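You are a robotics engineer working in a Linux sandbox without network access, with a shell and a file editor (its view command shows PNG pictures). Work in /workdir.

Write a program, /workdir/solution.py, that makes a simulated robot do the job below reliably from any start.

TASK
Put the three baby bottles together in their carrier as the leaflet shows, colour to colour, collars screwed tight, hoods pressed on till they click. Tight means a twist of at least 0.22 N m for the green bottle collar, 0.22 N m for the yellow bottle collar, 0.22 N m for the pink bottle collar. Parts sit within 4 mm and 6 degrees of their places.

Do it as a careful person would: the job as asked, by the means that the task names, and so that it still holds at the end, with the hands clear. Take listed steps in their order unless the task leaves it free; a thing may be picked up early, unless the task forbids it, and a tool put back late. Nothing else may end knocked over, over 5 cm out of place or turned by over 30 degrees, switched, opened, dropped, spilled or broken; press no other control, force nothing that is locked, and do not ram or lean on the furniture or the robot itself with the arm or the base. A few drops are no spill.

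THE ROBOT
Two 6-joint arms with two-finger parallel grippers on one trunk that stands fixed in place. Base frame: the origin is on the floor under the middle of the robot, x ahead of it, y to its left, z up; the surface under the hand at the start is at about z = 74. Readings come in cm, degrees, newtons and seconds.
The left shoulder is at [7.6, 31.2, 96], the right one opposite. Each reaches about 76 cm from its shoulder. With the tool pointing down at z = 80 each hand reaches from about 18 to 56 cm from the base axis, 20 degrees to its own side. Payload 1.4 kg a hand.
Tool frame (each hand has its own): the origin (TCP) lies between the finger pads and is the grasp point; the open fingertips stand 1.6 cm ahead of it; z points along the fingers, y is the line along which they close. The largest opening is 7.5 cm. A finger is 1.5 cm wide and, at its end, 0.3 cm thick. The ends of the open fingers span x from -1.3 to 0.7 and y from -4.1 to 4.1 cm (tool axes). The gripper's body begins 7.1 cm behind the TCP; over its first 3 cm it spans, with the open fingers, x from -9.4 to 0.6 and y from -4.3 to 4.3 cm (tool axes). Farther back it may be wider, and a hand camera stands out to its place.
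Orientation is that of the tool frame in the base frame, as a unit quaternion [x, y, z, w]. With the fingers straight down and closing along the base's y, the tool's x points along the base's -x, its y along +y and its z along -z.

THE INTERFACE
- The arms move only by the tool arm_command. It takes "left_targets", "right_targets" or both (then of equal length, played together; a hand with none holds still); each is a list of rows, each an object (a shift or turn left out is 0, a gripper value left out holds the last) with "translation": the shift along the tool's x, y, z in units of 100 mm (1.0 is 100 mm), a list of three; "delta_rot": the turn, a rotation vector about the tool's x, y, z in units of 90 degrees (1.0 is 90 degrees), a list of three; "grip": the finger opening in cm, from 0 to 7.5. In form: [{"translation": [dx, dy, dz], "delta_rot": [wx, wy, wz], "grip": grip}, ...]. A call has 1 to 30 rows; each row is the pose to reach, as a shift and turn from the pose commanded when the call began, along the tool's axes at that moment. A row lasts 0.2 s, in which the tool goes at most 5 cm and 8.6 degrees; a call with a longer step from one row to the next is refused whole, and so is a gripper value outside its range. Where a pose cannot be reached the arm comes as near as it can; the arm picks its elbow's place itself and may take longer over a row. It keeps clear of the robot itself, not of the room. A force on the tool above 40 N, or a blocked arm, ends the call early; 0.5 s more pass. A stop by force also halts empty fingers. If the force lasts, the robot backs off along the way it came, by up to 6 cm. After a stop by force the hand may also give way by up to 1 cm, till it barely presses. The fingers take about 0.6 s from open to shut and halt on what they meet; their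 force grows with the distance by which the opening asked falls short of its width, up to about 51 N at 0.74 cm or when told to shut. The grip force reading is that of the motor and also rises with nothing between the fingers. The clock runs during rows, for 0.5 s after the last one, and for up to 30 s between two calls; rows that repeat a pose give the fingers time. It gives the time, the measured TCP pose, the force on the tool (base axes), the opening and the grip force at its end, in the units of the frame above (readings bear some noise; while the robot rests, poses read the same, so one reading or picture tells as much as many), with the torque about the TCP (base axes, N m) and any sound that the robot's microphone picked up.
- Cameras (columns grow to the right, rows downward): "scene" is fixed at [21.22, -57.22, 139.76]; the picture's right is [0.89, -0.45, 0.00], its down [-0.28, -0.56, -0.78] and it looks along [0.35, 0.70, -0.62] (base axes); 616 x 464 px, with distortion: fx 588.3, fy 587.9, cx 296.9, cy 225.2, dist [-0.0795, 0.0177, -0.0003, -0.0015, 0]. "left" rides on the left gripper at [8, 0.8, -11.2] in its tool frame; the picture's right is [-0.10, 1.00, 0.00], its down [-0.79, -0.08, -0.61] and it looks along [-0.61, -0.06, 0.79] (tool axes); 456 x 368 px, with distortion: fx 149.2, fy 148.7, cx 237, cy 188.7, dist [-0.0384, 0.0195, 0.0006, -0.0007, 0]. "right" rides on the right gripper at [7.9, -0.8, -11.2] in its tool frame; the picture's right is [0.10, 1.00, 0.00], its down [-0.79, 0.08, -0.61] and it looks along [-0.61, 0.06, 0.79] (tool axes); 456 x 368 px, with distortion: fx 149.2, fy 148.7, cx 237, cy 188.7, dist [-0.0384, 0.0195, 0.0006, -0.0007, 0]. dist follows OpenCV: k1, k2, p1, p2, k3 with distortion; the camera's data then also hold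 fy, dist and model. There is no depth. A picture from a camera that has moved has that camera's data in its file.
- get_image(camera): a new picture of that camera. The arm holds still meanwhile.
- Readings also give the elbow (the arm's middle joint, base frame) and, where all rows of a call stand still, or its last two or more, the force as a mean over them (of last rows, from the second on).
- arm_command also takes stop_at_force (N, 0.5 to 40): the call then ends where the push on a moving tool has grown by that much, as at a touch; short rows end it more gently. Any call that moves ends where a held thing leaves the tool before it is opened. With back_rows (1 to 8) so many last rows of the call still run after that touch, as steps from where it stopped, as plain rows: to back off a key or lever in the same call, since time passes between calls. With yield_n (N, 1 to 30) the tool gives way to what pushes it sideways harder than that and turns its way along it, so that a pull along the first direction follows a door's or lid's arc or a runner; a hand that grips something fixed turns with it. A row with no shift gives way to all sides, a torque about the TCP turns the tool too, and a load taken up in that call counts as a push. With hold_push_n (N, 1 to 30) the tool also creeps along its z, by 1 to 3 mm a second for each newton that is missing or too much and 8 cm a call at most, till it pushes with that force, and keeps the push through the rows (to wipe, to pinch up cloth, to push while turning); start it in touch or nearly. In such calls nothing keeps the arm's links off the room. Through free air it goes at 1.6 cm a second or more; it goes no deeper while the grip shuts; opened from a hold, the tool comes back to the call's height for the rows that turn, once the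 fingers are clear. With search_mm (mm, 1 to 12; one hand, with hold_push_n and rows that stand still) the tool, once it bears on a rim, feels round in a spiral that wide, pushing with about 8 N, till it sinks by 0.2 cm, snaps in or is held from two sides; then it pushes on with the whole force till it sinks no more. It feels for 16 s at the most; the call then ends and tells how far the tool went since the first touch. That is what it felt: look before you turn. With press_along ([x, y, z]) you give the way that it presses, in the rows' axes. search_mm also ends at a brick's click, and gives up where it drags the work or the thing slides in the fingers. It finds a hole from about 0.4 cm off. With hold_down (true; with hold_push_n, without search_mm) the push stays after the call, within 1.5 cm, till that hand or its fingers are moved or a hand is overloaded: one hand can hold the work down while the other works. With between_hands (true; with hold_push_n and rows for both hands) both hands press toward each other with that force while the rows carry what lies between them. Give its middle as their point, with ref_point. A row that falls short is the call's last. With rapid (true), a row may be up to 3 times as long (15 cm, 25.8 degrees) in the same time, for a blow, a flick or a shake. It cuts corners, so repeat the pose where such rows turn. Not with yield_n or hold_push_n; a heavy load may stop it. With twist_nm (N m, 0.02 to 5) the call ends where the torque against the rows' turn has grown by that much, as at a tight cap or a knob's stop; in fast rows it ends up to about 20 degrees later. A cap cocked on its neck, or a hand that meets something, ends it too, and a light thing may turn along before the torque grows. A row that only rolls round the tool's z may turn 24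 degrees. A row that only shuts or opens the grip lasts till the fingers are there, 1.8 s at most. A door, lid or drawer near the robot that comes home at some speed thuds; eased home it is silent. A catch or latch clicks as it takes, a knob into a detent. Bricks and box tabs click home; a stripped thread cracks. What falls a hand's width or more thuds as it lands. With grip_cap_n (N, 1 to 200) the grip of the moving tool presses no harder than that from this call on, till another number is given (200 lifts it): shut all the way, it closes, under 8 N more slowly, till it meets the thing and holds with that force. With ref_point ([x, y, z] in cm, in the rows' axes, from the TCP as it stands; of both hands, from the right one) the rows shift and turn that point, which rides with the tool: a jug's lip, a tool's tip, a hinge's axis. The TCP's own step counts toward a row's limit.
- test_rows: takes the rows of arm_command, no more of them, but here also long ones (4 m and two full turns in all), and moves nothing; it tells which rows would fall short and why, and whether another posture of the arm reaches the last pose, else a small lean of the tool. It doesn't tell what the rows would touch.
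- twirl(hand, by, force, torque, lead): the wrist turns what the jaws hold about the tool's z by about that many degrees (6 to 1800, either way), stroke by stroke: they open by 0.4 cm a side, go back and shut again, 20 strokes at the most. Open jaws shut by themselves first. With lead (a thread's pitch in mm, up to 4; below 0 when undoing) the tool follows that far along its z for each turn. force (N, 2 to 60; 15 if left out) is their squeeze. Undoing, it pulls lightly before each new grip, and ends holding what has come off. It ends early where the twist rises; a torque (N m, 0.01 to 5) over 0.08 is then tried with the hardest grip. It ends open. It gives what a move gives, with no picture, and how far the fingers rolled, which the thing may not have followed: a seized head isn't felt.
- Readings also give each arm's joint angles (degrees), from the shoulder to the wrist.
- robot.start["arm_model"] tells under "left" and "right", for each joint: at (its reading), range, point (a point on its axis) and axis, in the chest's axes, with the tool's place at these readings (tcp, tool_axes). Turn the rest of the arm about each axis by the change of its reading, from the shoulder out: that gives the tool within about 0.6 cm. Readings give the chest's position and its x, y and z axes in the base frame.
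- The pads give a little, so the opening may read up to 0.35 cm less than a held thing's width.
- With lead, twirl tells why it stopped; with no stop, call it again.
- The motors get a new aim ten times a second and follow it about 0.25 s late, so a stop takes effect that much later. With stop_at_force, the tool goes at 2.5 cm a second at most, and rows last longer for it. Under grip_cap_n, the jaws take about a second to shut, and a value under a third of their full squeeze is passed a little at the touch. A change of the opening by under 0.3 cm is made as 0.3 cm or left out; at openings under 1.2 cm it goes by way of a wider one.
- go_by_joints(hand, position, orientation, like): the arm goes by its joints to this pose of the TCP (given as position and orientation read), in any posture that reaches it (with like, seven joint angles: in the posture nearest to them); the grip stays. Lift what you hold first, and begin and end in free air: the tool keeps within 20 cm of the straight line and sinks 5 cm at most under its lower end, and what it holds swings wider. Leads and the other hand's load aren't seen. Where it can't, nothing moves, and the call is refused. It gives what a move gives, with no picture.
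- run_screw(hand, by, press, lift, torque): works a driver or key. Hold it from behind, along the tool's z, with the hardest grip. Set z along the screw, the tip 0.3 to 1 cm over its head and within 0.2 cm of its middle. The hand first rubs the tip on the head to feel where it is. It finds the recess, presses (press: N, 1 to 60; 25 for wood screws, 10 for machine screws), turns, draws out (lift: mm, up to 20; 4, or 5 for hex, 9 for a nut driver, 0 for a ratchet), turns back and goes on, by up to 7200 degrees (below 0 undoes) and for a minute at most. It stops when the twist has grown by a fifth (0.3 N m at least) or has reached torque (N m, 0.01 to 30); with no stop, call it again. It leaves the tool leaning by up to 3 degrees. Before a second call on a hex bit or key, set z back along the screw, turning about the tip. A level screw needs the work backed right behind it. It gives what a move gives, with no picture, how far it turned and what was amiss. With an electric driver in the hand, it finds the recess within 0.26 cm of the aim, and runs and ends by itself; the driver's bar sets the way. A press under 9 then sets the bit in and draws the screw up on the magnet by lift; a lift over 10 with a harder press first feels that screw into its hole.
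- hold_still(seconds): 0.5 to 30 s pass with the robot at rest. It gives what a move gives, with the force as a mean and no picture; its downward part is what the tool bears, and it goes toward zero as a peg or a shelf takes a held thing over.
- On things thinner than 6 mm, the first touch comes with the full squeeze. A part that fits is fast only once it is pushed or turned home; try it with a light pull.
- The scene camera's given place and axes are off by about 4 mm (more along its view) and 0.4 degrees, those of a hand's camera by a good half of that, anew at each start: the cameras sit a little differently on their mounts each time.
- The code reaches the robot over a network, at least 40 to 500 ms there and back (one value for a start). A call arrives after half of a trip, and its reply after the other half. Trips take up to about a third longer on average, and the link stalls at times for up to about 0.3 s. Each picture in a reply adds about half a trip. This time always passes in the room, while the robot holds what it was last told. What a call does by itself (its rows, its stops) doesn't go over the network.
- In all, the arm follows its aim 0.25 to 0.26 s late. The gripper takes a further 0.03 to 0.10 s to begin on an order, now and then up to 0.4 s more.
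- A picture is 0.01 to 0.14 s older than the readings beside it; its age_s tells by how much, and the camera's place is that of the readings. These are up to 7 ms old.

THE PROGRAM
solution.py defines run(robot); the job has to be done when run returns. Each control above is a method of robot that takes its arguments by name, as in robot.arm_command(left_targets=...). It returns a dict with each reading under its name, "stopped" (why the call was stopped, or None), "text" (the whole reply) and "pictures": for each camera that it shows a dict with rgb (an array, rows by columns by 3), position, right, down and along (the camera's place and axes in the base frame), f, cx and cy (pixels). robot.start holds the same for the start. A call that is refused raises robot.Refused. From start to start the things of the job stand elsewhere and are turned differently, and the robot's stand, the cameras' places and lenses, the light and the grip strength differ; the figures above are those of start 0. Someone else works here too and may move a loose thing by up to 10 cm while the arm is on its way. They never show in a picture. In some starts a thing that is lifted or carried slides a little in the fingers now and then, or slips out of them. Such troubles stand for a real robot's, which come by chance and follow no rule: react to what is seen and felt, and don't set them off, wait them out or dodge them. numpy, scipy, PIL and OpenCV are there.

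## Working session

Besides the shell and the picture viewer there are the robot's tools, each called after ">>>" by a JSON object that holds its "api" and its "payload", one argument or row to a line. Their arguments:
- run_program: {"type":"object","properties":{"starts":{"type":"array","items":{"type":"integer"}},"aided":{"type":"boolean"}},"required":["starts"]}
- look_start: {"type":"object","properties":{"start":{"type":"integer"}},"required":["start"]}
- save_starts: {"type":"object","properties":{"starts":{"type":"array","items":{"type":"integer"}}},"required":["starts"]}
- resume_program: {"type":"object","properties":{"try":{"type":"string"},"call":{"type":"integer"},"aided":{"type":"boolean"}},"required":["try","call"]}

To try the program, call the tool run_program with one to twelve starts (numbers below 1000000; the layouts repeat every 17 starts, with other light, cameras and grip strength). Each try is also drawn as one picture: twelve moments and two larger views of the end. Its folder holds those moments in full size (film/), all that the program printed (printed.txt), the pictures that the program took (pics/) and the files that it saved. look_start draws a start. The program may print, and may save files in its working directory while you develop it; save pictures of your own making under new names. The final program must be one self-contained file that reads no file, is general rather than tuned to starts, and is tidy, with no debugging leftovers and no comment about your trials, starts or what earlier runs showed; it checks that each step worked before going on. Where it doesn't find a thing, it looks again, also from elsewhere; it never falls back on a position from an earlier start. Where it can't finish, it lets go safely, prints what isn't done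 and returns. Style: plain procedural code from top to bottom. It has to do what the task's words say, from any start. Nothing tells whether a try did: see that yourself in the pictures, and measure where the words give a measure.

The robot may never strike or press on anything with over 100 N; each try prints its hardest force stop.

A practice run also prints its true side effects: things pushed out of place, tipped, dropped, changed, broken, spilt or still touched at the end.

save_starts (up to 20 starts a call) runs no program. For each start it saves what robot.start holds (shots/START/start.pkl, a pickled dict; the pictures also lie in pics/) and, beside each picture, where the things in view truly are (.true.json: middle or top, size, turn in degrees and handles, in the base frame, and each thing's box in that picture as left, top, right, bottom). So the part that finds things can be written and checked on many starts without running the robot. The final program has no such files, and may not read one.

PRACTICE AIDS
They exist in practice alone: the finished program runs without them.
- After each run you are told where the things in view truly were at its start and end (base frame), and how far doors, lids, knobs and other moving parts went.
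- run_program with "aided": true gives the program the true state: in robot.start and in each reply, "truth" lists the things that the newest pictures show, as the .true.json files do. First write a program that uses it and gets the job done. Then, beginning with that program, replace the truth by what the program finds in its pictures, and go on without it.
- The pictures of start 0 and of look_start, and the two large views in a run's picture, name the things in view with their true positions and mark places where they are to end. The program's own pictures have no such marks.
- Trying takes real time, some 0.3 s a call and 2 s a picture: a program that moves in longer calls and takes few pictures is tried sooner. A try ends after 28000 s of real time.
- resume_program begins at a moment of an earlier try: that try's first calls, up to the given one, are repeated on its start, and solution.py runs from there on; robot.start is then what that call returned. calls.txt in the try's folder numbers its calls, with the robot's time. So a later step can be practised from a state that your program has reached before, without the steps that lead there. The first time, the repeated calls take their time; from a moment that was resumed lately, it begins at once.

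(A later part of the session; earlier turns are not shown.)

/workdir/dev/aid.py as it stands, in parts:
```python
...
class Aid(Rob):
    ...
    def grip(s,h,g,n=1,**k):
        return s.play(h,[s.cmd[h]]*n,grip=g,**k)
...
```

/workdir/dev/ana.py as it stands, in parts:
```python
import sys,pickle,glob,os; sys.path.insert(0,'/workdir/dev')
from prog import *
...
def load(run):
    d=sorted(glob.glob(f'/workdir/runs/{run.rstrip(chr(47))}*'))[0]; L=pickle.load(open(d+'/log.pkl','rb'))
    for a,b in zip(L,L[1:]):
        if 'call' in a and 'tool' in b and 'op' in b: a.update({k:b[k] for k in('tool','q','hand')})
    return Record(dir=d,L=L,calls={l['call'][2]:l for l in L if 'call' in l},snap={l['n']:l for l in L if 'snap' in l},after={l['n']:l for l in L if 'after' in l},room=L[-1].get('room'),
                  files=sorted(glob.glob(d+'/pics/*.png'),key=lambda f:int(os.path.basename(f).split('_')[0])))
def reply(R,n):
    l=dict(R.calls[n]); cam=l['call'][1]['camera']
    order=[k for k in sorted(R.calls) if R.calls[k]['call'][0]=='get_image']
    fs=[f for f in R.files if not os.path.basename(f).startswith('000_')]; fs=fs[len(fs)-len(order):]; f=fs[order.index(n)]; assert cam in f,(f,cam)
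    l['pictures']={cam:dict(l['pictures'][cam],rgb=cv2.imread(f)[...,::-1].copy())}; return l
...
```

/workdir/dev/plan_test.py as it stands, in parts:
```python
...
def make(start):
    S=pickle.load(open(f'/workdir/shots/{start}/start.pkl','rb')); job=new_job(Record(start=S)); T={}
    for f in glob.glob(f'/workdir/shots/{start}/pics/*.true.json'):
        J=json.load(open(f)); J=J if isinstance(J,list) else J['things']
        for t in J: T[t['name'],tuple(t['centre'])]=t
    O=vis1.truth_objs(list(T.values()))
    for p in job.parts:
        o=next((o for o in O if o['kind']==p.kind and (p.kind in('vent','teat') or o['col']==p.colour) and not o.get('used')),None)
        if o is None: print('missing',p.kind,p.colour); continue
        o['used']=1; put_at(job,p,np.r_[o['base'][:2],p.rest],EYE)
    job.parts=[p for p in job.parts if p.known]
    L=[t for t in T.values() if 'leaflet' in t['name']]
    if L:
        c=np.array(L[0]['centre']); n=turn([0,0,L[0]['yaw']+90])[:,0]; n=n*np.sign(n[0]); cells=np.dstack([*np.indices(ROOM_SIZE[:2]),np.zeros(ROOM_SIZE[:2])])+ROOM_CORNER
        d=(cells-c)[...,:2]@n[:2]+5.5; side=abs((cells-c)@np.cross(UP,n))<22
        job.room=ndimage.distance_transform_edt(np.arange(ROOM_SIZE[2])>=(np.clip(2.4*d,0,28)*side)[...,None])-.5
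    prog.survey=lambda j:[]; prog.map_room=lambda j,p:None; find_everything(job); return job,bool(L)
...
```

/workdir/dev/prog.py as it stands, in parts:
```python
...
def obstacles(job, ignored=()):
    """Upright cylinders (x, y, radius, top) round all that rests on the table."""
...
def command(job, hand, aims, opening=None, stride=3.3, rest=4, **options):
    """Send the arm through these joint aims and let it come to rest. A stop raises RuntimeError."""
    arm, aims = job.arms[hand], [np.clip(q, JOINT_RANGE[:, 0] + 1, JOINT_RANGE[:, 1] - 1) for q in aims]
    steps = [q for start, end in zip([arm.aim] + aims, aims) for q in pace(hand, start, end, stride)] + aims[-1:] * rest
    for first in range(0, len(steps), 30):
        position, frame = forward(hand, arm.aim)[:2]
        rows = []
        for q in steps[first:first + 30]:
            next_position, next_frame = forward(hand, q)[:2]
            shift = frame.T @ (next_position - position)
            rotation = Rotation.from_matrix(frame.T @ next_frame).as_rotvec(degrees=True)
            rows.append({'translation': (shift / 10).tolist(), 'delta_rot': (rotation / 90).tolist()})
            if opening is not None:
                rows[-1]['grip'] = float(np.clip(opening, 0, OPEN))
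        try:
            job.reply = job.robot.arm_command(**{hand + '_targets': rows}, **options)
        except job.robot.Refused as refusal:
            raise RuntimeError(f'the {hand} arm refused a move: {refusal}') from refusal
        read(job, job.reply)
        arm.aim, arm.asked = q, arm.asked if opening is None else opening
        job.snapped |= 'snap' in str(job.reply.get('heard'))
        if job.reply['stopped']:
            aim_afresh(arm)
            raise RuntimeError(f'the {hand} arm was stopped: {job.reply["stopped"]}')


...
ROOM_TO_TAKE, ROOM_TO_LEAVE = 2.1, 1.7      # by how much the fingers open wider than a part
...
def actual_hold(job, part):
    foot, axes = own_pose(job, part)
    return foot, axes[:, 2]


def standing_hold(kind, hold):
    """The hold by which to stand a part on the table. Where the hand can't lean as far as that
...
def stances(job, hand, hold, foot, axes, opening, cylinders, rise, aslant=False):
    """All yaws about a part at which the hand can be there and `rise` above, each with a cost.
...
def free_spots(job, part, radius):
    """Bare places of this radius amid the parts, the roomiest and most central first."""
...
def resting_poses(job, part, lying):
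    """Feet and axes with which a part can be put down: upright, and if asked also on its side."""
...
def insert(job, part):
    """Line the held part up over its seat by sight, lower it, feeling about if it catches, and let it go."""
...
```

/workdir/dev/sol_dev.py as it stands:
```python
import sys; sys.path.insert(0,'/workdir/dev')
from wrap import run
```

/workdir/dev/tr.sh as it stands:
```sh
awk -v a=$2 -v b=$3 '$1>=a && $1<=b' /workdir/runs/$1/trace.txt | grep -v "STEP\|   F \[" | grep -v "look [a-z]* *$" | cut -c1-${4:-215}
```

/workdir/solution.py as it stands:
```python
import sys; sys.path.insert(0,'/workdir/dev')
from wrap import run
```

```bash
cd /workdir && cat > dev/replay.py <<'E'
"""replay a logged run against a program file and compare the commands"""
import sys,importlib.util; sys.path.insert(0,'/workdir/dev')
from ana import *
run,path=sys.argv[1:3]; R=load(run); start=R.dir.split('start')[-1]
spec=importlib.util.spec_from_file_location('sol',path); sol=importlib.util.module_from_spec(spec); spec.loader.exec_module(sol)
class Fake:
    Refused=type('Refused',(Exception,),{}); n=0; worst=0
    start=pickle.load(open(f'/workdir/shots/{start}/start.pkl','rb'))
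    def get_image(s,camera):
        s.n+=1; assert R.calls[s.n]['call'][:2]==('get_image',{'camera':camera}),s.n; return reply(R,s.n)
    def arm_command(s,**k):
        s.n+=1; name,old,_=R.calls[s.n]['call']; assert name=='arm_command' and old.keys()==k.keys(),s.n
        for key in k:
            if key.endswith('targets'):
                assert len(k[key])==len(old[key]),s.n
                for a,b in zip(k[key],old[key]):
                    assert a.keys()==b.keys()
                    for f in a: s.worst=max(s.worst,np.abs(np.subtract(a[f],b[f])).max())
            else: assert k[key]==old[key]
        return R.calls[s.n]
f=Fake(); sol.run(f); print(run,'calls',f.n,'of',len(R.calls),'worst difference',f.worst)
E
echo ok
```

```text
ok
```

```bash
cd /workdir && (timeout 560 python3 dev/replay.py 050_start27 dev/final.py 2>&1 | tail -5) & (cd /workdir; timeout 560 python3 dev/replay.py 050_start32 dev/final.py 2>&1 | tail -5); wait
```

```text
Trouble: the white teat does not sit right
All three bottles are put together.
050_start32 calls 822 of 822 worst difference 3.6770586575585185e-11
Trouble: the white teat does not sit right
Trouble: the white teat does not sit right
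All three bottles are put together.
050_start27 calls 821 of 821 worst difference 9.304645942620482e-11
```

```bash
cd /workdir && cp dev/final.py solution.py && cp solution.py old/solution_051.py && rm -rf old/src_051 && cp -r src old/src_051 && wc -l solution.py && grep -n "open(\|pickle\|truth\|/workdir" solution.py
```

```text
1877 solution.py
```

>>> {"api": "run_program", "payload": {
  "starts": [100,101,102,103,104,105],
  "aided": false
}}

```text
start 100: the program ran to its end; ended at 1373 s after 806 calls; force stops 0; side effects: none; picture: runs/052_start100/film.png
truly, at the start (base frame, cm): bottle carrier middle [56.5, 15.9, 75.9], turned 87.0 degrees; green sleeved bottle middle [42.0, 54.8, 79.6], turned 161.0 degrees; vent tube middle [31.8, 41.0, 79.3], turned -88.0 degrees; teat middle [31.4, 20.6, 76.1], turned -152.0 degrees; yellow sleeved bottle middle [29.8, 29.2, 79.6], turned 152.0 degrees; vent tube middle [38.3, 41.2, 79.3], turned -88.0 degrees; teat middle [57.8, -12.5, 76.1], turned -78.0 degrees; pink sleeved bottle middle [56.2, 35.1, 79.6], turned 44.0 degrees; vent tube middle [44.8, 41.5, 79.3], turned -88.0 degrees; teat middle [46.7, 11.2, 76.1], turned -99.0 degrees; green bottle collar middle [62.6, -20.5, 75.3], turned -160.0 degrees; green bottle hood middle [29.0, -0.7, 76.0], turned 37.0 degrees; yellow bottle collar middle [40.8, 2.1, 75.3], turned 156.0 degrees; yellow bottle hood middle [36.5, -10.1, 76.0], turned 59.0 degrees; pink bottle collar middle [38.3, 16.4, 75.3], turned 164.0 degrees; pink bottle hood middle [46.9, -10.5, 76.0], turned -4.0 degrees
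truly, at the end (base frame, cm): bottle carrier middle [56.8, 15.8, 75.9], turned 87.0 degrees; green sleeved bottle middle [56.5, 7.8, 80.3], turned 87.0 degrees; yellow sleeved bottle middle [56.9, 15.9, 80.3], turned 118.0 degrees; vent tube middle [56.9, 15.9, 81.9], turned -136.0 degrees; pink sleeved bottle middle [57.2, 23.8, 80.3], turned 22.0 degrees; vent tube middle [56.4, 7.8, 81.9], turned -151.0 degrees; green bottle collar middle [56.5, 7.8, 86.2], turned -32.0 degrees; green bottle hood middle [56.5, 7.8, 88.9], turned 96.0 degrees; yellow bottle collar middle [56.9, 15.9, 86.2], turned -80.0 degrees; yellow bottle hood middle [56.9, 15.9, 88.9], turned 119.0 degrees; pink bottle collar middle [57.2, 23.8, 86.2], turned -70.0 degrees; pink bottle hood middle [57.2, 23.8, 88.9], turned 25.0 degrees; drying stand middle [38.4, 41.3, 76.5], turned -88.0 degrees; teal baby t-shirt middle [49.0, -60.7, 76.0], its own corners (two of the hem, then the upper outer ends) [[46.7, -62.0, 74.1], [41.6, -54.7, 75.0], [44.9, -58.5, 74.8], [56.9, -67.4, 74.1]], the middle of its top edge [49.2, -49.0, 74.2], 32% lying open
All three bottles are put together.

start 101: the program ran to its end; ended at 1386 s after 806 calls; force stops 0; side effects: none; picture: runs/052_start101/film.png
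truly, at the start (base frame, cm): bottle carrier middle [43.0, 5.0, 75.9], turned -90.0 degrees; green sleeved bottle middle [32.2, 11.6, 79.6], turned 81.0 degrees; vent tube middle [27.2, 35.0, 79.3], turned -81.0 degrees; teat middle [35.1, -17.5, 76.1], turned 157.0 degrees; yellow sleeved bottle middle [63.3, 38.5, 79.6], turned 114.0 degrees; vent tube middle [33.6, 36.0, 79.3], turned -81.0 degrees; teat middle [42.4, -36.7, 76.1], turned 180.0 degrees; pink sleeved bottle middle [24.1, 13.0, 79.6], turned -71.0 degrees; vent tube middle [40.0, 37.0, 79.3], turned -81.0 degrees; teat middle [34.7, -10.8, 76.1], turned -17.0 degrees; green bottle collar middle [55.5, -19.0, 75.3], turned 172.0 degrees; green bottle hood middle [61.9, -32.3, 76.0], turned 138.0 degrees; yellow bottle collar middle [24.6, -20.1, 75.3], turned 13.0 degrees; yellow bottle hood middle [55.1, 3.2, 76.0], turned -71.0 degrees; pink bottle collar middle [24.0, -1.5, 75.3], turned -159.0 degrees; pink bottle hood middle [42.8, -17.9, 76.0], turned 168.0 degrees
truly, at the end (base frame, cm): bottle carrier middle [43.0, 5.0, 75.9], turned -90.0 degrees; green sleeved bottle middle [43.1, 13.1, 80.3], turned 78.0 degrees; vent tube middle [43.2, 4.9, 81.9], turned -138.0 degrees; yellow sleeved bottle middle [43.1, 4.9, 80.3], turned 57.0 degrees; teat middle [42.9, -3.0, 88.1], turned -163.0 degrees; pink sleeved bottle middle [42.9, -3.0, 80.3], turned -114.0 degrees; vent tube middle [42.8, -3.0, 81.9], turned -137.0 degrees; green bottle collar middle [43.1, 13.1, 86.2], turned -64.0 degrees; green bottle hood middle [43.1, 13.1, 88.9], turned -162.0 degrees; yellow bottle collar middle [43.1, 4.9, 86.2], turned 160.0 degrees; yellow bottle hood middle [43.1, 4.9, 88.9], turned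 -89.0 degrees; pink bottle collar middle [42.9, -3.0, 86.2], turned 163.0 degrees; pink bottle hood middle [42.9, -3.0, 88.9], turned -146.0 degrees; drying stand middle [33.6, 36.0, 76.5], turned -81.0 degrees; teal baby t-shirt middle [44.0, -70.7, 76.0], its own corners (two of the hem, then the upper outer ends) [[41.7, -72.0, 74.1], [36.6, -64.7, 75.0], [39.9, -68.6, 74.8], [51.9, -77.4, 74.1]], the middle of its top edge [44.2, -59.0, 74.2], 32% lying open
Trouble: the white teat does not sit right
Trouble: the white teat has moved
All three bottles are put together.

start 102: the program ran to its end; ended at 1453 s after 750 calls; force stops 0; side effects: none; picture: runs/052_start102/film.png
truly, at the start (base frame, cm): bottle carrier middle [46.8, 16.6, 75.9], turned -94.0 degrees; green sleeved bottle middle [30.2, 36.8, 79.6], turned 136.0 degrees; vent tube middle [44.1, 54.0, 79.3], turned -124.0 degrees; teat middle [70.2, -11.4, 76.1], turned -161.0 degrees; yellow sleeved bottle middle [34.9, 24.6, 79.6], turned 127.0 degrees; vent tube middle [49.4, 50.3, 79.3], turned -124.0 degrees; teat middle [43.9, -8.5, 76.1], turned -168.0 degrees; pink sleeved bottle middle [45.5, 34.2, 79.6], turned 1.0 degrees; vent tube middle [54.8, 46.6, 79.3], turned -124.0 degrees; teat middle [57.9, 15.2, 76.1], turned 32.0 degrees; green bottle collar middle [59.4, 7.8, 75.3], turned 24.0 degrees; green bottle hood middle [36.4, 4.2, 76.0], turned -42.0 degrees; yellow bottle collar middle [35.6, 13.7, 75.3], turned 121.0 degrees; yellow bottle hood middle [32.0, -8.0, 76.0], turned -63.0 degrees; pink bottle collar middle [59.4, -11.5, 75.3], turned -70.0 degrees; pink bottle hood middle [58.1, -2.9, 76.0], turned 66.0 degrees
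truly, at the end (base frame, cm): bottle carrier middle [46.8, 16.7, 75.9], turned -94.0 degrees; green sleeved bottle middle [47.3, 24.7, 80.3], turned 105.0 degrees; vent tube middle [47.4, 24.8, 81.9], turned -141.0 degrees; yellow sleeved bottle middle [46.8, 16.8, 80.3], turned 114.0 degrees; vent tube middle [46.8, 16.8, 81.9], turned -171.0 degrees; pink sleeved bottle middle [46.3, 8.6, 80.3], turned -66.0 degrees; vent tube middle [46.3, 8.7, 81.9], turned 169.0 degrees; green bottle collar middle [47.3, 24.7, 86.2], turned -177.0 degrees; green bottle hood middle [47.3, 24.7, 88.9], turned -17.0 degrees; yellow bottle collar middle [46.8, 16.8, 86.2], turned -59.0 degrees; yellow bottle hood middle [46.8, 16.8, 88.9], turned -47.0 degrees; pink bottle collar middle [46.3, 8.6, 86.2], turned 49.0 degrees; pink bottle hood middle [46.3, 8.6, 88.9], turned 82.0 degrees; drying stand middle [49.4, 50.4, 76.5], turned -125.0 degrees; teal baby t-shirt middle [49.0, -55.7, 76.0], its own corners (two of the hem, then the upper outer ends) [[46.7, -57.0, 74.1], [41.6, -49.7, 75.0], [44.9, -53.6, 74.8], [56.9, -62.4, 74.1]], the middle of its top edge [49.2, -44.0, 74.2], 32% lying open
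All three bottles are put together.

start 103: the program ran to its end; ended at 1525 s after 766 calls; force stops 0; side effects: none; picture: runs/052_start103/film.png
truly, at the start (base frame, cm): bottle carrier middle [42.8, 2.8, 75.9], turned -83.0 degrees; green sleeved bottle middle [25.2, 27.3, 79.6], turned -7.0 degrees; vent tube middle [33.3, 29.8, 79.3], turned -90.0 degrees; teat middle [25.4, 4.4, 76.1], turned 5.0 degrees; yellow sleeved bottle middle [23.0, 16.6, 79.6], turned 94.0 degrees; vent tube middle [39.8, 29.8, 79.3], turned -90.0 degrees; teat middle [30.6, -34.3, 76.1], turned -47.0 degrees; pink sleeved bottle middle [31.4, 16.1, 79.6], turned 139.0 degrees; vent tube middle [46.3, 29.8, 79.3], turned -90.0 degrees; teat middle [54.1, 8.9, 76.1], turned 173.0 degrees; green bottle collar middle [64.1, -30.1, 75.3], turned -81.0 degrees; green bottle hood middle [30.6, -24.5, 76.0], turned 22.0 degrees; yellow bottle collar middle [32.5, -4.8, 75.3], turned -117.0 degrees; yellow bottle hood middle [56.7, -4.6, 76.0], turned 32.0 degrees; pink bottle collar middle [44.4, -29.7, 75.3], turned 9.0 degrees; pink bottle hood middle [24.4, -14.0, 76.0], turned -140.0 degrees
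truly, at the end (base frame, cm): bottle carrier middle [42.8, 2.8, 75.9], turned -83.0 degrees; green sleeved bottle middle [41.8, 10.8, 80.3], turned -69.0 degrees; vent tube middle [43.7, -5.1, 81.9], turned -151.0 degrees; yellow sleeved bottle middle [42.8, 2.9, 80.3], turned 98.0 degrees; vent tube middle [42.8, 2.9, 81.9], turned -134.0 degrees; pink sleeved bottle middle [43.8, -5.2, 80.3], turned 111.0 degrees; vent tube middle [41.8, 10.7, 81.9], turned -131.0 degrees; green bottle collar middle [41.8, 10.8, 86.2], turned 76.0 degrees; green bottle hood middle [41.8, 10.8, 88.9], turned 52.0 degrees; yellow bottle collar middle [42.8, 2.9, 86.2], turned 3.0 degrees; yellow bottle hood middle [42.8, 2.9, 88.9], turned 46.0 degrees; pink bottle collar middle [43.8, -5.2, 86.2], turned 141.0 degrees; pink bottle hood middle [43.8, -5.2, 88.9], turned 175.0 degrees; drying stand middle [39.8, 29.8, 76.5], turned -90.0 degrees; teal baby t-shirt middle [44.0, -70.7, 76.0], its own corners (two of the hem, then the upper outer ends) [[41.7, -72.0, 74.1], [36.6, -64.7, 75.0], [39.9, -68.5, 74.8], [51.9, -77.4, 74.1]], the middle of its top edge [44.2, -59.0, 74.2], 32% lying open
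Trouble: the white teat is not to be seen where it was
All three bottles are put together.

start 104: the program ran to its end; ended at 1573 s after 851 calls; force stops 0; side effects: dc green hood is still touched; picture: runs/052_start104/film.png
truly, at the start (base frame, cm): bottle carrier middle [52.9, 23.2, 75.9], turned -94.0 degrees; green sleeved bottle middle [34.6, 30.7, 79.6], turned -154.0 degrees; vent tube middle [42.9, 51.7, 79.3], turned -58.0 degrees; yellow sleeved bottle middle [33.1, 49.8, 79.6], turned 143.0 degrees; vent tube middle [48.4, 55.2, 79.3], turned -58.0 degrees; teat middle [38.9, 5.8, 76.1], turned -89.0 degrees; pink sleeved bottle middle [35.5, 20.1, 79.6], turned -108.0 degrees; vent tube middle [53.9, 58.6, 79.3], turned -58.0 degrees; teat middle [44.0, -13.3, 76.1], turned 79.0 degrees; green bottle collar middle [55.9, -24.8, 75.3], turned -143.0 degrees; green bottle hood middle [65.6, -20.5, 76.0], turned 24.0 degrees; yellow bottle collar middle [43.6, 28.5, 75.3], turned 5.0 degrees; yellow bottle hood middle [50.0, -12.8, 76.0], turned -175.0 degrees; pink bottle collar middle [58.3, -6.3, 75.3], turned 111.0 degrees; pink bottle hood middle [47.7, -0.3, 76.0], turned -144.0 degrees; drying stand middle [48.4, 55.2, 76.5], turned -58.0 degrees
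truly, at the end (base frame, cm): bottle carrier middle [53.0, 23.1, 75.9], turned -94.0 degrees; green sleeved bottle middle [53.6, 31.2, 80.3], turned -178.0 degrees; teat middle [52.4, 15.3, 88.1], turned 24.0 degrees; yellow sleeved bottle middle [53.0, 23.2, 80.3], turned 79.0 degrees; teat middle [53.5, 31.2, 88.1], turned -86.0 degrees; pink sleeved bottle middle [52.5, 15.3, 80.3], turned -132.0 degrees; vent tube middle [52.4, 15.3, 81.9], turned -116.0 degrees; teat middle [53.0, 23.3, 88.1], turned 79.0 degrees; green bottle collar middle [53.6, 31.2, 86.2], turned 23.0 degrees; green bottle hood middle [66.3, -20.4, 82.0], turned 24.0 degrees; yellow bottle collar middle [53.0, 23.2, 86.2], turned 99.0 degrees; yellow bottle hood middle [50.0, -12.8, 76.0], turned -175.0 degrees; pink bottle collar middle [52.5, 15.3, 86.2], turned -101.0 degrees; pink bottle hood middle [47.7, -0.3, 76.0], turned -144.0 degrees; pot of basil middle [87.0, -43.0, 86.5], turned -70.0 degrees; drying stand middle [48.4, 55.2, 76.5], turned -58.0 degrees
Trouble: the left arm was stopped: stopped in row 9 (left hand): the held thing left the tool; the commanded pose is now the measured one
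Trouble: the white teat does not sit right
Trouble: the white teat does not sit right
Trouble: the white teat does not sit right
Trouble: the white teat does not sit right
Trouble: the green collar has moved
Trouble: there is no room to put the green hood down
Trouble: there is no room to put the green hood down
Trouble: there is no room to put the green hood down
Trouble: there is no room to put the green hood down
Trouble: there is no room to put the green hood down
Trouble: there is no room to put the green hood down
Trouble: there is no room to put the green hood down
Trouble: there is no room to put the green hood down
Trouble: there is no room to put the green hood down
Trouble: there is no room to put the green hood down
Trouble: there is no room to put the green hood down
Trouble: there is no room to put the green hood down
Not done: the hoods (the green hood does not get onto its seat).
Trouble: there is no room to put the green hood down
Trouble: there is no room to put the green hood down
Trouble: there is no room to put the green hood down
The hands could not be taken away.

start 105: the program ran to its end; ended at 1340 s after 786 calls; force stops 0; side effects: none; picture: runs/052_start105/film.png
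truly, at the start (base frame, cm): bottle carrier middle [44.0, 11.5, 75.9], turned -168.0 degrees; green sleeved bottle middle [49.5, 30.6, 79.6], turned -100.0 degrees; vent tube middle [27.9, 41.2, 79.3], turned -126.0 degrees; teat middle [43.6, -13.6, 76.1], turned 110.0 degrees; yellow sleeved bottle middle [40.0, -1.8, 79.6], turned 80.0 degrees; vent tube middle [33.2, 37.4, 79.3], turned -126.0 degrees; teat middle [46.9, -19.6, 76.1], turned -110.0 degrees; pink sleeved bottle middle [23.6, 18.7, 79.6], turned 159.0 degrees; vent tube middle [38.4, 33.7, 79.3], turned -126.0 degrees; teat middle [31.8, -29.7, 76.1], turned -70.0 degrees; green bottle collar middle [53.8, -33.2, 75.3], turned 91.0 degrees; green bottle hood middle [31.6, -17.1, 76.0], turned 79.0 degrees; yellow bottle collar middle [51.0, -5.3, 75.3], turned 173.0 degrees; yellow bottle hood middle [29.0, -39.6, 76.0], turned 102.0 degrees; pink bottle collar middle [26.2, 2.4, 75.3], turned -146.0 degrees; pink bottle hood middle [24.8, -7.4, 76.0], turned -172.0 degrees
truly, at the end (base frame, cm): bottle carrier middle [44.1, 11.6, 75.9], turned -168.0 degrees; green sleeved bottle middle [52.0, 13.3, 80.3], turned -133.0 degrees; yellow sleeved bottle middle [44.1, 11.7, 80.3], turned 92.0 degrees; vent tube middle [44.2, 11.6, 81.9], turned -176.0 degrees; pink sleeved bottle middle [36.3, 9.9, 80.3], turned 150.0 degrees; vent tube middle [36.2, 9.9, 81.9], turned -160.0 degrees; green bottle collar middle [52.0, 13.3, 86.2], turned -130.0 degrees; green bottle hood middle [52.0, 13.3, 88.9], turned 121.0 degrees; yellow bottle collar middle [44.1, 11.7, 86.2], turned -78.0 degrees; yellow bottle hood middle [44.1, 11.7, 88.9], turned -151.0 degrees; pink bottle collar middle [36.3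, 9.9, 86.2], turned 13.0 degrees; pink bottle hood middle [36.3, 9.9, 88.9], turned -97.0 degrees; drying stand middle [33.2, 37.5, 76.5], turned -125.0 degrees; teal baby t-shirt middle [44.0, -70.7, 76.0], its own corners (two of the hem, then the upper outer ends) [[41.7, -72.0, 74.1], [36.6, -64.7, 75.0], [39.9, -68.6, 74.8], [51.9, -77.4, 74.1]], the middle of its top edge [44.2, -59.0, 74.2], 32% lying open
Trouble: the white teat does not sit right
All three bottles are put together.
```

View /workdir/runs/052_start104/film.png

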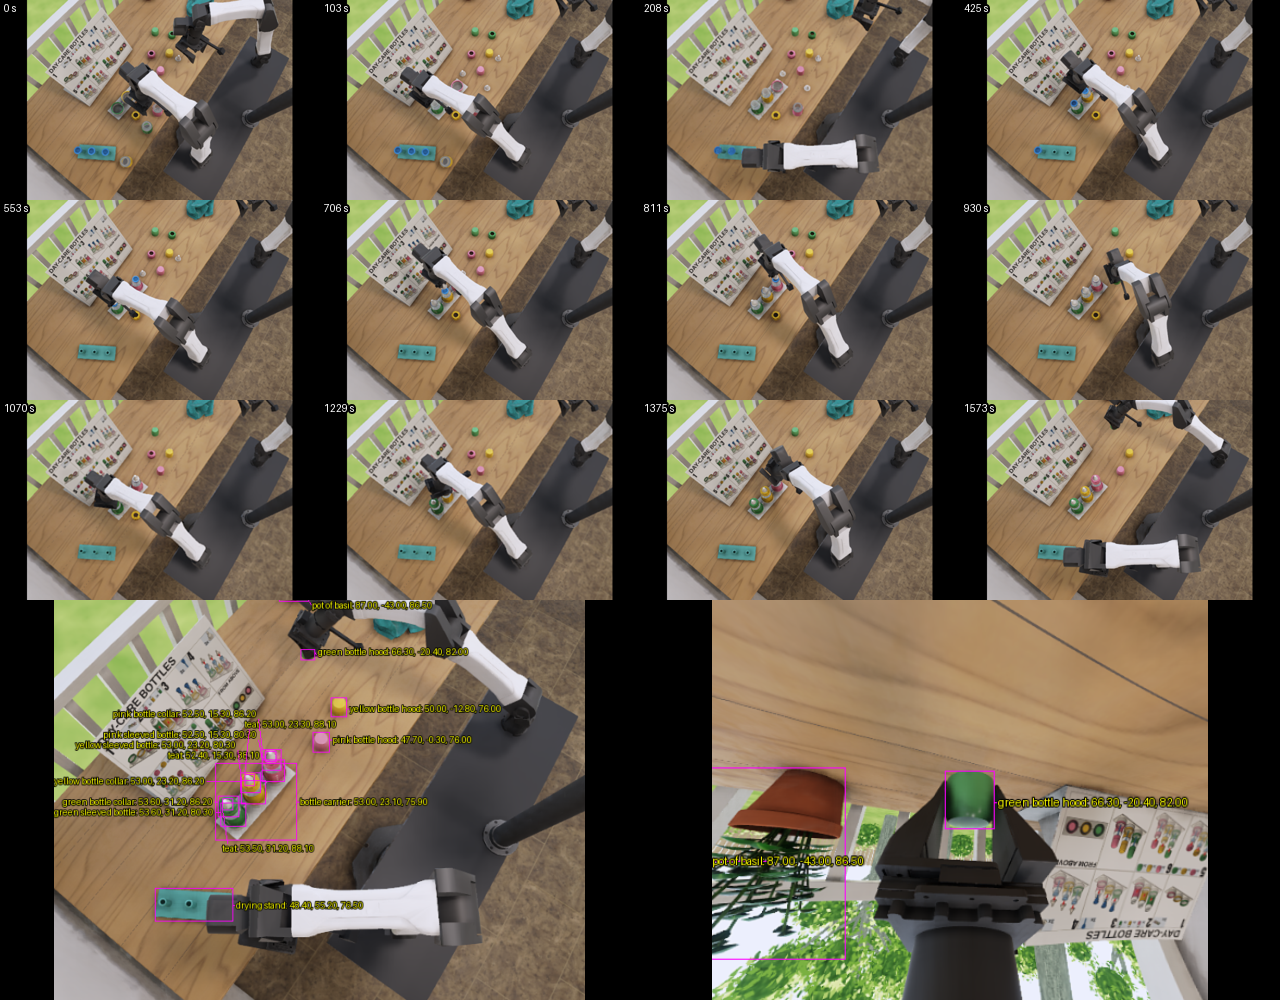

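```bash
cd /workdir && ls runs/052_start104; tail -25 runs/052_start104/calls.txt | cut -c1-260; ls runs/052_start104/pics | tail -8; cat runs/052_start104/pics/$(ls runs/052_start104/pics | grep json | tail -1) | cut -c1-600; ls runs | grep "start2$\|start19$"
```

```text
calls.txt
film
film.png
pics
printed.txt
solution.py
827 1532.9 s arm_command
828 1533.1 s get_image
829 1535.9 s arm_command
830 1538.7 s arm_command
831 1538.9 s get_image
832 1541.0 s arm_command
833 1543.5 s arm_command
834 1545.3 s arm_command
835 1548.2 s arm_command
836 1548.5 s get_image
837 1549.0 s get_image
838 1551.0 s arm_command
839 1552.6 s arm_command
840 1554.3 s arm_command
841 1556.0 s arm_command
842 1557.7 s arm_command
843 1559.3 s arm_command
844 1561.1 s arm_command
845 1562.8 s arm_command
846 1564.4 s arm_command
847 1566.1 s arm_command
848 1567.8 s arm_command
849 1569.4 s arm_command
850 1571.0 s arm_command
851 1572.7 s arm_command
869_right.json
869_right.png
872_right.json
872_right.png
877_right.json
877_right.png
878_scene.json
878_scene.png
{"position": [20.63, 44.13, 180.22], "right": [-0.8182, -0.5749, 0.0], "down": [-0.5447, 0.7752, -0.3201], "along": [0.184, -0.2619, -0.9474], "f": 470.9, "cx": 296.9, "cy": 225.2, "fy": 470.6, "dist": [-0.0795, 0.0177, -0.0003, -0.0015, 0], "model": "radial", "age_s": 0.053}
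029_start2
037_start2
041_start19
```

```bash
cd /workdir && cp dev/sol_dev.py solution.py
```

```text
(no output)
```

>>> {"api": "run_program", "payload": {
  "starts": [104],
  "aided": true
}}

```text
start 104: the program ran to its end; ended at 749 s after 413 calls; force stops 0; side effects: dc green collar is still touched; picture: runs/053_start104/film.png
truly, at the start (base frame, cm): bottle carrier middle [52.9, 23.2, 75.9], turned -94.0 degrees; green sleeved bottle middle [34.6, 30.7, 79.6], turned -154.0 degrees; vent tube middle [42.9, 51.7, 79.3], turned -58.0 degrees; yellow sleeved bottle middle [33.1, 49.8, 79.6], turned 143.0 degrees; vent tube middle [48.4, 55.2, 79.3], turned -58.0 degrees; teat middle [38.9, 5.8, 76.1], turned -89.0 degrees; pink sleeved bottle middle [35.5, 20.1, 79.6], turned -108.0 degrees; vent tube middle [53.9, 58.6, 79.3], turned -58.0 degrees; teat middle [44.0, -13.3, 76.1], turned 79.0 degrees; green bottle collar middle [55.9, -24.8, 75.3], turned -143.0 degrees; green bottle hood middle [65.6, -20.5, 76.0], turned 24.0 degrees; yellow bottle collar middle [43.6, 28.5, 75.3], turned 5.0 degrees; yellow bottle hood middle [50.0, -12.8, 76.0], turned -175.0 degrees; pink bottle collar middle [58.3, -6.3, 75.3], turned 111.0 degrees; pink bottle hood middle [47.7, -0.3, 76.0], turned -144.0 degrees; drying stand middle [48.4, 55.2, 76.5], turned -58.0 degrees
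truly, at the end (base frame, cm): bottle carrier middle [52.9, 23.2, 75.9], turned -94.0 degrees; green sleeved bottle middle [53.4, 31.2, 80.3], turned -155.0 degrees; vent tube middle [53.5, 31.3, 81.9], turned -88.0 degrees; teat middle [52.5, 15.2, 88.1], turned 35.0 degrees; yellow sleeved bottle middle [53.1, 23.1, 80.3], turned 82.0 degrees; vent tube middle [53.2, 23.1, 81.9], turned -88.0 degrees; teat middle [53.5, 31.2, 88.1], turned -58.0 degrees; pink sleeved bottle middle [52.5, 15.2, 80.3], turned -111.0 degrees; vent tube middle [52.6, 15.1, 81.9], turned -102.0 degrees; teat middle [53.1, 23.2, 88.1], turned 109.0 degrees; green bottle collar middle [56.4, -24.7, 80.5], turned -143.0 degrees; green bottle hood middle [65.6, -20.5, 76.0], turned 24.0 degrees; yellow bottle collar middle [43.6, 28.5, 75.3], turned 5.0 degrees; yellow bottle hood middle [50.0, -12.8, 76.0], turned -175.0 degrees; pink bottle collar middle [58.3, -6.3, 75.3], turned 111.0 degrees; pink bottle hood middle [47.7, -0.3, 76.0], turned -144.0 degrees
Trouble: the white teat does not sit right
Trouble: the white teat does not sit right
Trouble: the white teat does not sit right
Trouble: there is no room to put the green collar down
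Trouble: there is no room to put the green collar down
Trouble: there is no room to put the green collar down
Trouble: there is no room to put the green collar down
Trouble: there is no room to put the green collar down
Trouble: there is no room to put the green collar down
Trouble: there is no room to put the green collar down
Trouble: there is no room to put the green collar down
Trouble: there is no room to put the green collar down
Trouble: there is no room to put the green collar down
Trouble: there is no room to put the green collar down
Trouble: there is no room to put the green collar down
Not done: the collars, hoods (the green collar does not get onto its seat).
Trouble: there is no room to put the green collar down
Trouble: there is no room to put the green collar down
Trouble: there is no room to put the green collar down
The hands could not be taken away.
```

```bash
cd /workdir && grep "TROUBLE\|DOUBT\|sought\|SLIP\|SURVEY" runs/053_start104/trace.txt | cut -c1-250 | head -12; sh dev/tr.sh 053_start104 380 402; cat > /tmp/a.py <<'E'
import sys; sys.path.insert(0,'/workdir/dev')
from ana import *
R=load('053'); n=max(R.after); job=pickle.loads(R.after[n]['after']); job.room=R.room
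p=[p for p in job.parts if p.hand][0]
print(p.kind,p.detour,actual_hold(job,p),standing_hold(p.kind,actual_hold(job,p)),p.grip)
print(free_spots(job,p,3.6))
for x in range(20,90,2): print(x,''.join(str(int(min(9,max(0,job.room[x,y+80,0])))) for y in range(70,-50,-2)))
for f,a in p.detour+resting_poses(job,p,False):
    print(f,{k:round(v.cost,1) for k,v in stances(job,p.hand,standing_hold(p.kind,actual_hold(job,p)),f,a,p.grip.width+ROOM_TO_LEAVE,obstacles(job),3).items()})
E
python3 /tmp/a.py
```

```text
20 SURVEY [('rg', 0.76), ('ry', 0.58), ('rp', 0.94), ('bg', 0.62), ('by', 0.87), ('bp', 0.92), ('vb', 0.95), ('vb', 0.9), ('vb', 0.9), ('tw', 0.99), ('tw', 0.99), ('tw', 0.98), ('cg', 0.89), ('cy', 0.8), ('cp', 0.89), ('hg', 0.72), ('hy', 0.88), ('hp
234 TROUBLE the white teat does not sit right
264 TROUBLE the white teat does not sit right
329 TROUBLE the white teat does not sit right
399 TROUBLE there is no room to put the green collar down
400 TROUBLE there is no room to put the green collar down
401 TROUBLE there is no room to put the green collar down
402 TROUBLE there is no room to put the green collar down
403 TROUBLE there is no room to put the green collar down
404 TROUBLE there is no room to put the green collar down
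405 TROUBLE there is no room to put the green collar down
406 TROUBLE there is no room to put the green collar down
381   lower reached 0.03 F [0.4 0.6 2.9]
386   look left teat 59/0.96 tilt 2.2/0 e[-0.56  0.28 -0.03] | bottle 20/0.86 tilt 0.2/0 e[-0.57  0.33  0.03] | REL [ 0.   -0.05 -0.07] | off [ 0.06 -0.05 -0.04]
387   look scene teat 20/0.74 tilt 1.7/0 e[-0.51  0.27 -0.09] | bottle 14/1.00 tilt 0.2/0 e[-0.56  0.34  0.03] | REL [ 0.06 -0.07 -0.12] | off [ 0.1  -0.06 -0.09]
387 FIT green collar -> green try 1 t 693.1 cpu 74
387  plan right lean 10 yaw 0 way [0. 0. 1.] cost 3.4 at [ 55.49 -24.46  73.99] detour ['[40.  6. 74.]']
390   look right collar 96/0.97 tilt 0.0/0 e[-0.41  0.35 -0.01]
393   look right collar 88/0.88 tilt 0.0/0 e[-0.41  0.36 -0.01]
398   look right collar* 46/0.90 tilt 0.6/0 e[-0.64  0.3   0.23]
399   look scene collar* 15/1.00 tilt 1.0/0 e[-0.58  0.32  0.18]
399  picked 4.61
399  set_down
399 TROUBLE there is no room to put the green collar down
399  back_out right
400  set_down
400 TROUBLE there is no room to put the green collar down
400  back_out right
401  set_down
401 TROUBLE there is no room to put the green collar down
401  back_out right
402  set_down
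402 TROUBLE there is no room to put the green collar down
402  back_out right
collar [(array([40.,  6., 74.]), array([[1., 0., 0.],
       [0., 1., 0.],
       [0., 0., 1.]]))] (array([-0.06,  0.01,  1.63]), array([-0.16, -0.  , -0.99])) (array([-0.06,  0.01,  1.63]), array([-0.16, -0.  , -0.99])) Grip(height=1.25, width=4.6, force=15, lift=5, depth=0, give=0.38, squash=0)
[array([40.,  6., 74.]), array([38., 12., 74.]), array([42., -6., 74.]), array([38., 18., 74.]), array([56.,  4., 74.]), array([44., 10., 74.]), array([ 54., -22.,  74.]), array([50.,  6., 74.]), array([36., 24., 74.]), array([50., -6., 74.])]
20 468999999999999999999999999999999999999999999999999999999999
22 468999999999999999999999999999999999999999999999999999999999
24 468999999999999999999999999999999999999999999999999999999999
26 468999999999999999999999999999999999999999999999999999999999
28 468999999999999999999999999999999999999999999999999999999999
30 468999999999999999999999999999999999999999999999999999999999
32 468999999999999999999999999999999999999999999999999999999999
34 468999999999999999999999999999999999999999999999999999999999
36 468999999999999999999999999999999999999999999999999999999999
38 468999999999999999999999999999999999999999999999999999999998
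40 468999999999999999999999999999999999999999999999999999999876
42 468999999999999999999999999999999999999999999999999999998754
44 468999999999999999999999999999999999999999999999999999986543
46 468999999999999999999999999999999999999999999999999999875321
48 468999999999999999999999999999999999999999999999999999864200
50 468999999999999999999999999999999999999999999999999999864200
52 468999999999999999999999999999999999999999999999999999864200
54 468999999999999999999999999999999999999999999999999999864200
56 468999999999999999999999999999999999999999999999999999864200
58 468999999999999999999999999999999999999999999999999999864200
60 468999999999988777777777778888899999999999999999999999864200
62 468999999999876555555555556666777777778899999999999999864200
64 468999999999754333333333334444555555556789999999999999864200
66 468999999998643111111111112222333333334579999999999999864200
68 468999999998642000000000000000111111113468999999999999864200
70 468999999998642000000000000000000000002468999999999999864200
72 468999999998642000000000000000000000001357999999999999864200
74 468999999997531000000000000000000000001346899999999999864200
76 468999999997531000000000000000000000000235799999999999864200
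78 468999999997531000000000000000000000000134689999999999864200
80 468999999997531000000000000000000000000024689999999999864200
82 468999999997531000000000000000000000000013578999999999864200
84 468999999997531000000000000000000000000002468999999999864200
86 468999999997531000000000000000000000000002357999999999864200
88 468999999997531000000000000000000000000001346899999998764200
[40.  6. 74.] {}
[40.  6. 74.] {}
[38. 12. 74.] {}
[42. -6. 74.] {}
[38. 18. 74.] {}
[56.  4. 74.] {}
[44. 10. 74.] {}
[ 54. -22.  74.] {}
[50.  6. 74.] {}
[36. 24. 74.] {}
[50. -6. 74.] {}
```

```bash
cd /workdir && sh dev/tr.sh 053_start104 210 330 | grep -v "look scene teat\* " | cut -c1-200
```

```text
214   look left teat* 56/0.89 tilt 0.2/0 e[-0.52  0.38  0.01]
215  picked 2.06
215  insert
219   look left teat* 59/0.89 tilt 1.2/1 e[-0.58  0.24 -0.16] | bottle 20/0.62 tilt 0.1/0 e[-0.62  0.35  0.01] | REL [ 0.03 -0.11 -0.16] | off [-0.05  0.15  3.56]
221   look left teat* 57/0.96 tilt 1.2/1 e[-0.56  0.31 -0.23] | bottle 22/0.64 tilt 0.1/0 e[-0.64  0.34  0.01] | REL [ 0.08 -0.03 -0.23] | off [ 0.09 -0.27  1.89]
228   lower reached 0.04 F [6.  0.8 3.3]
233   look left teat 66/0.91 tilt 8.1/9 e[-0.57  0.25 -0.3 ] | bottle 18/0.72 tilt 0.1/0 e[-0.71  0.34  0.01] | REL [ 0.14 -0.09 -0.31] | off [-0.06  0.03  0.04]
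234   look scene teat 9/0.93 tilt 8.3/9 e[-0.51  0.23 -0.34] | bottle 9/1.00 tilt 0.1/0 e[-0.7   0.33  0.01] | REL [ 0.19 -0.1  -0.35] | off [-0.02  0.03 -0.  ]
234 TROUBLE the white teat does not sit right
234  back_out left
235 FIT white teat -> green try 2 t 441.3 cpu 53
235  plan left lean 25 yaw 0 way [0. 0. 1.] cost 0.5 at [52.69 31.56 86.  ] detour []
237   look left teat 64/0.93 tilt 8.6/9 e[-0.53  0.22 -0.34]
240   look left teat 80/0.70 tilt 8.6/9 e[-0.56  0.23 -0.3 ]
245   look left teat* 62/0.66 tilt 7.6/7 e[-0.58  0.28 -0.34]
246  picked 1.81
246  insert
249   look left teat* 64/0.62 tilt 0.7/1 e[-0.61  0.26 -0.28] | bottle 24/0.62 tilt 0.1/0 e[-0.71  0.31  0.01] | REL [ 0.09 -0.04 -0.29] | off [-0.22 -0.02  3.34]
251   look left teat* 63/0.72 tilt 0.5/1 e[-0.53  0.29 -0.26] | bottle 26/0.80 tilt 0.1/0 e[-0.72  0.31  0.01] | REL [ 0.19 -0.02 -0.28] | off [ 0.1  -0.02  1.85]
258   lower reached 0.09 F [1.2 0.1 2.8]
263   look left teat 70/0.77 tilt 10.1/11 e[-0.39  0.23 -0.38] | bottle 22/0.64 tilt 0.1/0 e[-0.74  0.28  0.01] | REL [ 0.35 -0.05 -0.39] | off [-0.12 -0.03 -0.03]
264   look scene teat 7/0.89 tilt 9.6/11 e[-0.53  0.23 -0.28] | bottle 9/1.00 tilt 0.1/0 e[-0.74  0.28  0.01] | REL [ 0.21 -0.04 -0.29] | off [-0.24 -0.03  0.07]
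264 TROUBLE the white teat does not sit right
264  back_out left
265 FIT white teat -> green try 3 t 489.4 cpu 56
265  plan left lean 35 yaw 0 way [0. 0. 1.] cost 1.2 at [52.42 31.45 86.08] detour []
267   look left teat 70/0.78 tilt 10.1/11 e[-0.53  0.24 -0.27]
270   look left teat 78/0.73 tilt 10.0/11 e[-0.54  0.26 -0.26]
274   look left teat 83/0.71 tilt 3.8/0 e[-0.77  0.26 -0.07]
281   look left teat* 71/0.48 tilt 1.9/1 e[-1.    0.28 -0.29]
282  picked 2.06
282  insert
285   look left teat* 74/0.60 tilt 0.4/2 e[-0.94  0.23 -0.2 ] | bottle 28/0.83 tilt 0.1/0 e[-0.73  0.28  0.01] | REL [-0.21 -0.05 -0.21] | off [-0.21 -0.06  3.61]
287   look left teat* 73/0.66 tilt 1.0/2 e[-0.89  0.21 -0.19] | bottle 32/0.86 tilt 0.1/0 e[-0.73  0.28  0.02] | REL [-0.16 -0.06 -0.21] | off [ 0.06 -0.09  1.92]
292   lower reached -0.12 F [1.9 0.5 1.8]
297   look left teat 56/0.31 tilt 10.0/0 e[-1.08  0.5  -0.1 ] | bottle 26/0.87 tilt 0.1/0 e[-0.74  0.28  0.02] | REL [-0.35  0.22 -0.11] | off [-0.01 -0.06 -0.05] stray tw:56/0.3
298   look scene teat 0/0.00 tilt 10.0/0 e[-1.07  0.5  -0.1 ] | bottle 7/1.00 tilt 0.1/0 e[-0.72  0.28  0.01] | REL [-0.35  0.21 -0.11] | off [-0.01 -0.06 -0.05]
298 FIT white teat -> yellow try 1 t 541.1 cpu 61
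298  plan left lean 30 yaw 330 way [0. 0. 1.] cost 1.8 at [ 43.58 -13.02  74.06] detour []
301   look left teat 66/1.00 tilt 0.2/0 e[-0.42  0.29  0.03]
304   look left teat 86/0.94 tilt 0.2/0 e[-0.42  0.29  0.03]
309   look left teat* 74/0.92 tilt 0.2/0 e[-0.41  0.26  0.02]
310  picked 1.86
310  insert
315   look left teat* 69/0.68 tilt 1.1/0 e[-0.3   0.33 -0.28] | bottle 26/0.76 tilt 0.2/0 e[-0.68  0.37  0.05] | REL [ 0.38 -0.04 -0.33] | off [ 0.02 -0.04  3.9 ]
317   look left teat* 71/0.81 tilt 0.6/0 e[-0.32  0.37 -0.28] | bottle 30/0.84 tilt 0.2/0 e[-0.7   0.37  0.05] | REL [ 0.38 -0.   -0.33] | off [0.04 0.01 1.6 ]
323   lower reached 0.1 F [-0.4  0.3  3.2]
328   look left teat 72/0.74 tilt 8.4/9 e[-0.62  0.36 -0.05] | bottle 26/0.82 tilt 0.2/0 e[-0.74  0.39  0.05] | REL [ 0.12 -0.03 -0.1 ] | off [-0.07 -0.17  0.14]
329   look scene teat 0/0.00 tilt 8.4/9 e[-0.6   0.38 -0.04] | bottle 14/0.89 tilt 0.2/0 e[-0.72  0.41  0.05] | REL [ 0.12 -0.03 -0.1 ] | off [-0.07 -0.18  0.15]
329 TROUBLE the white teat does not sit right
329  back_out left
330 FIT white teat -> yellow try 2 t 600.7 cpu 66
330  plan left lean 20 yaw 0 way [0. 0. 1.] cost 0.5 at [52.33 23.33 86.2 ] detour []
```

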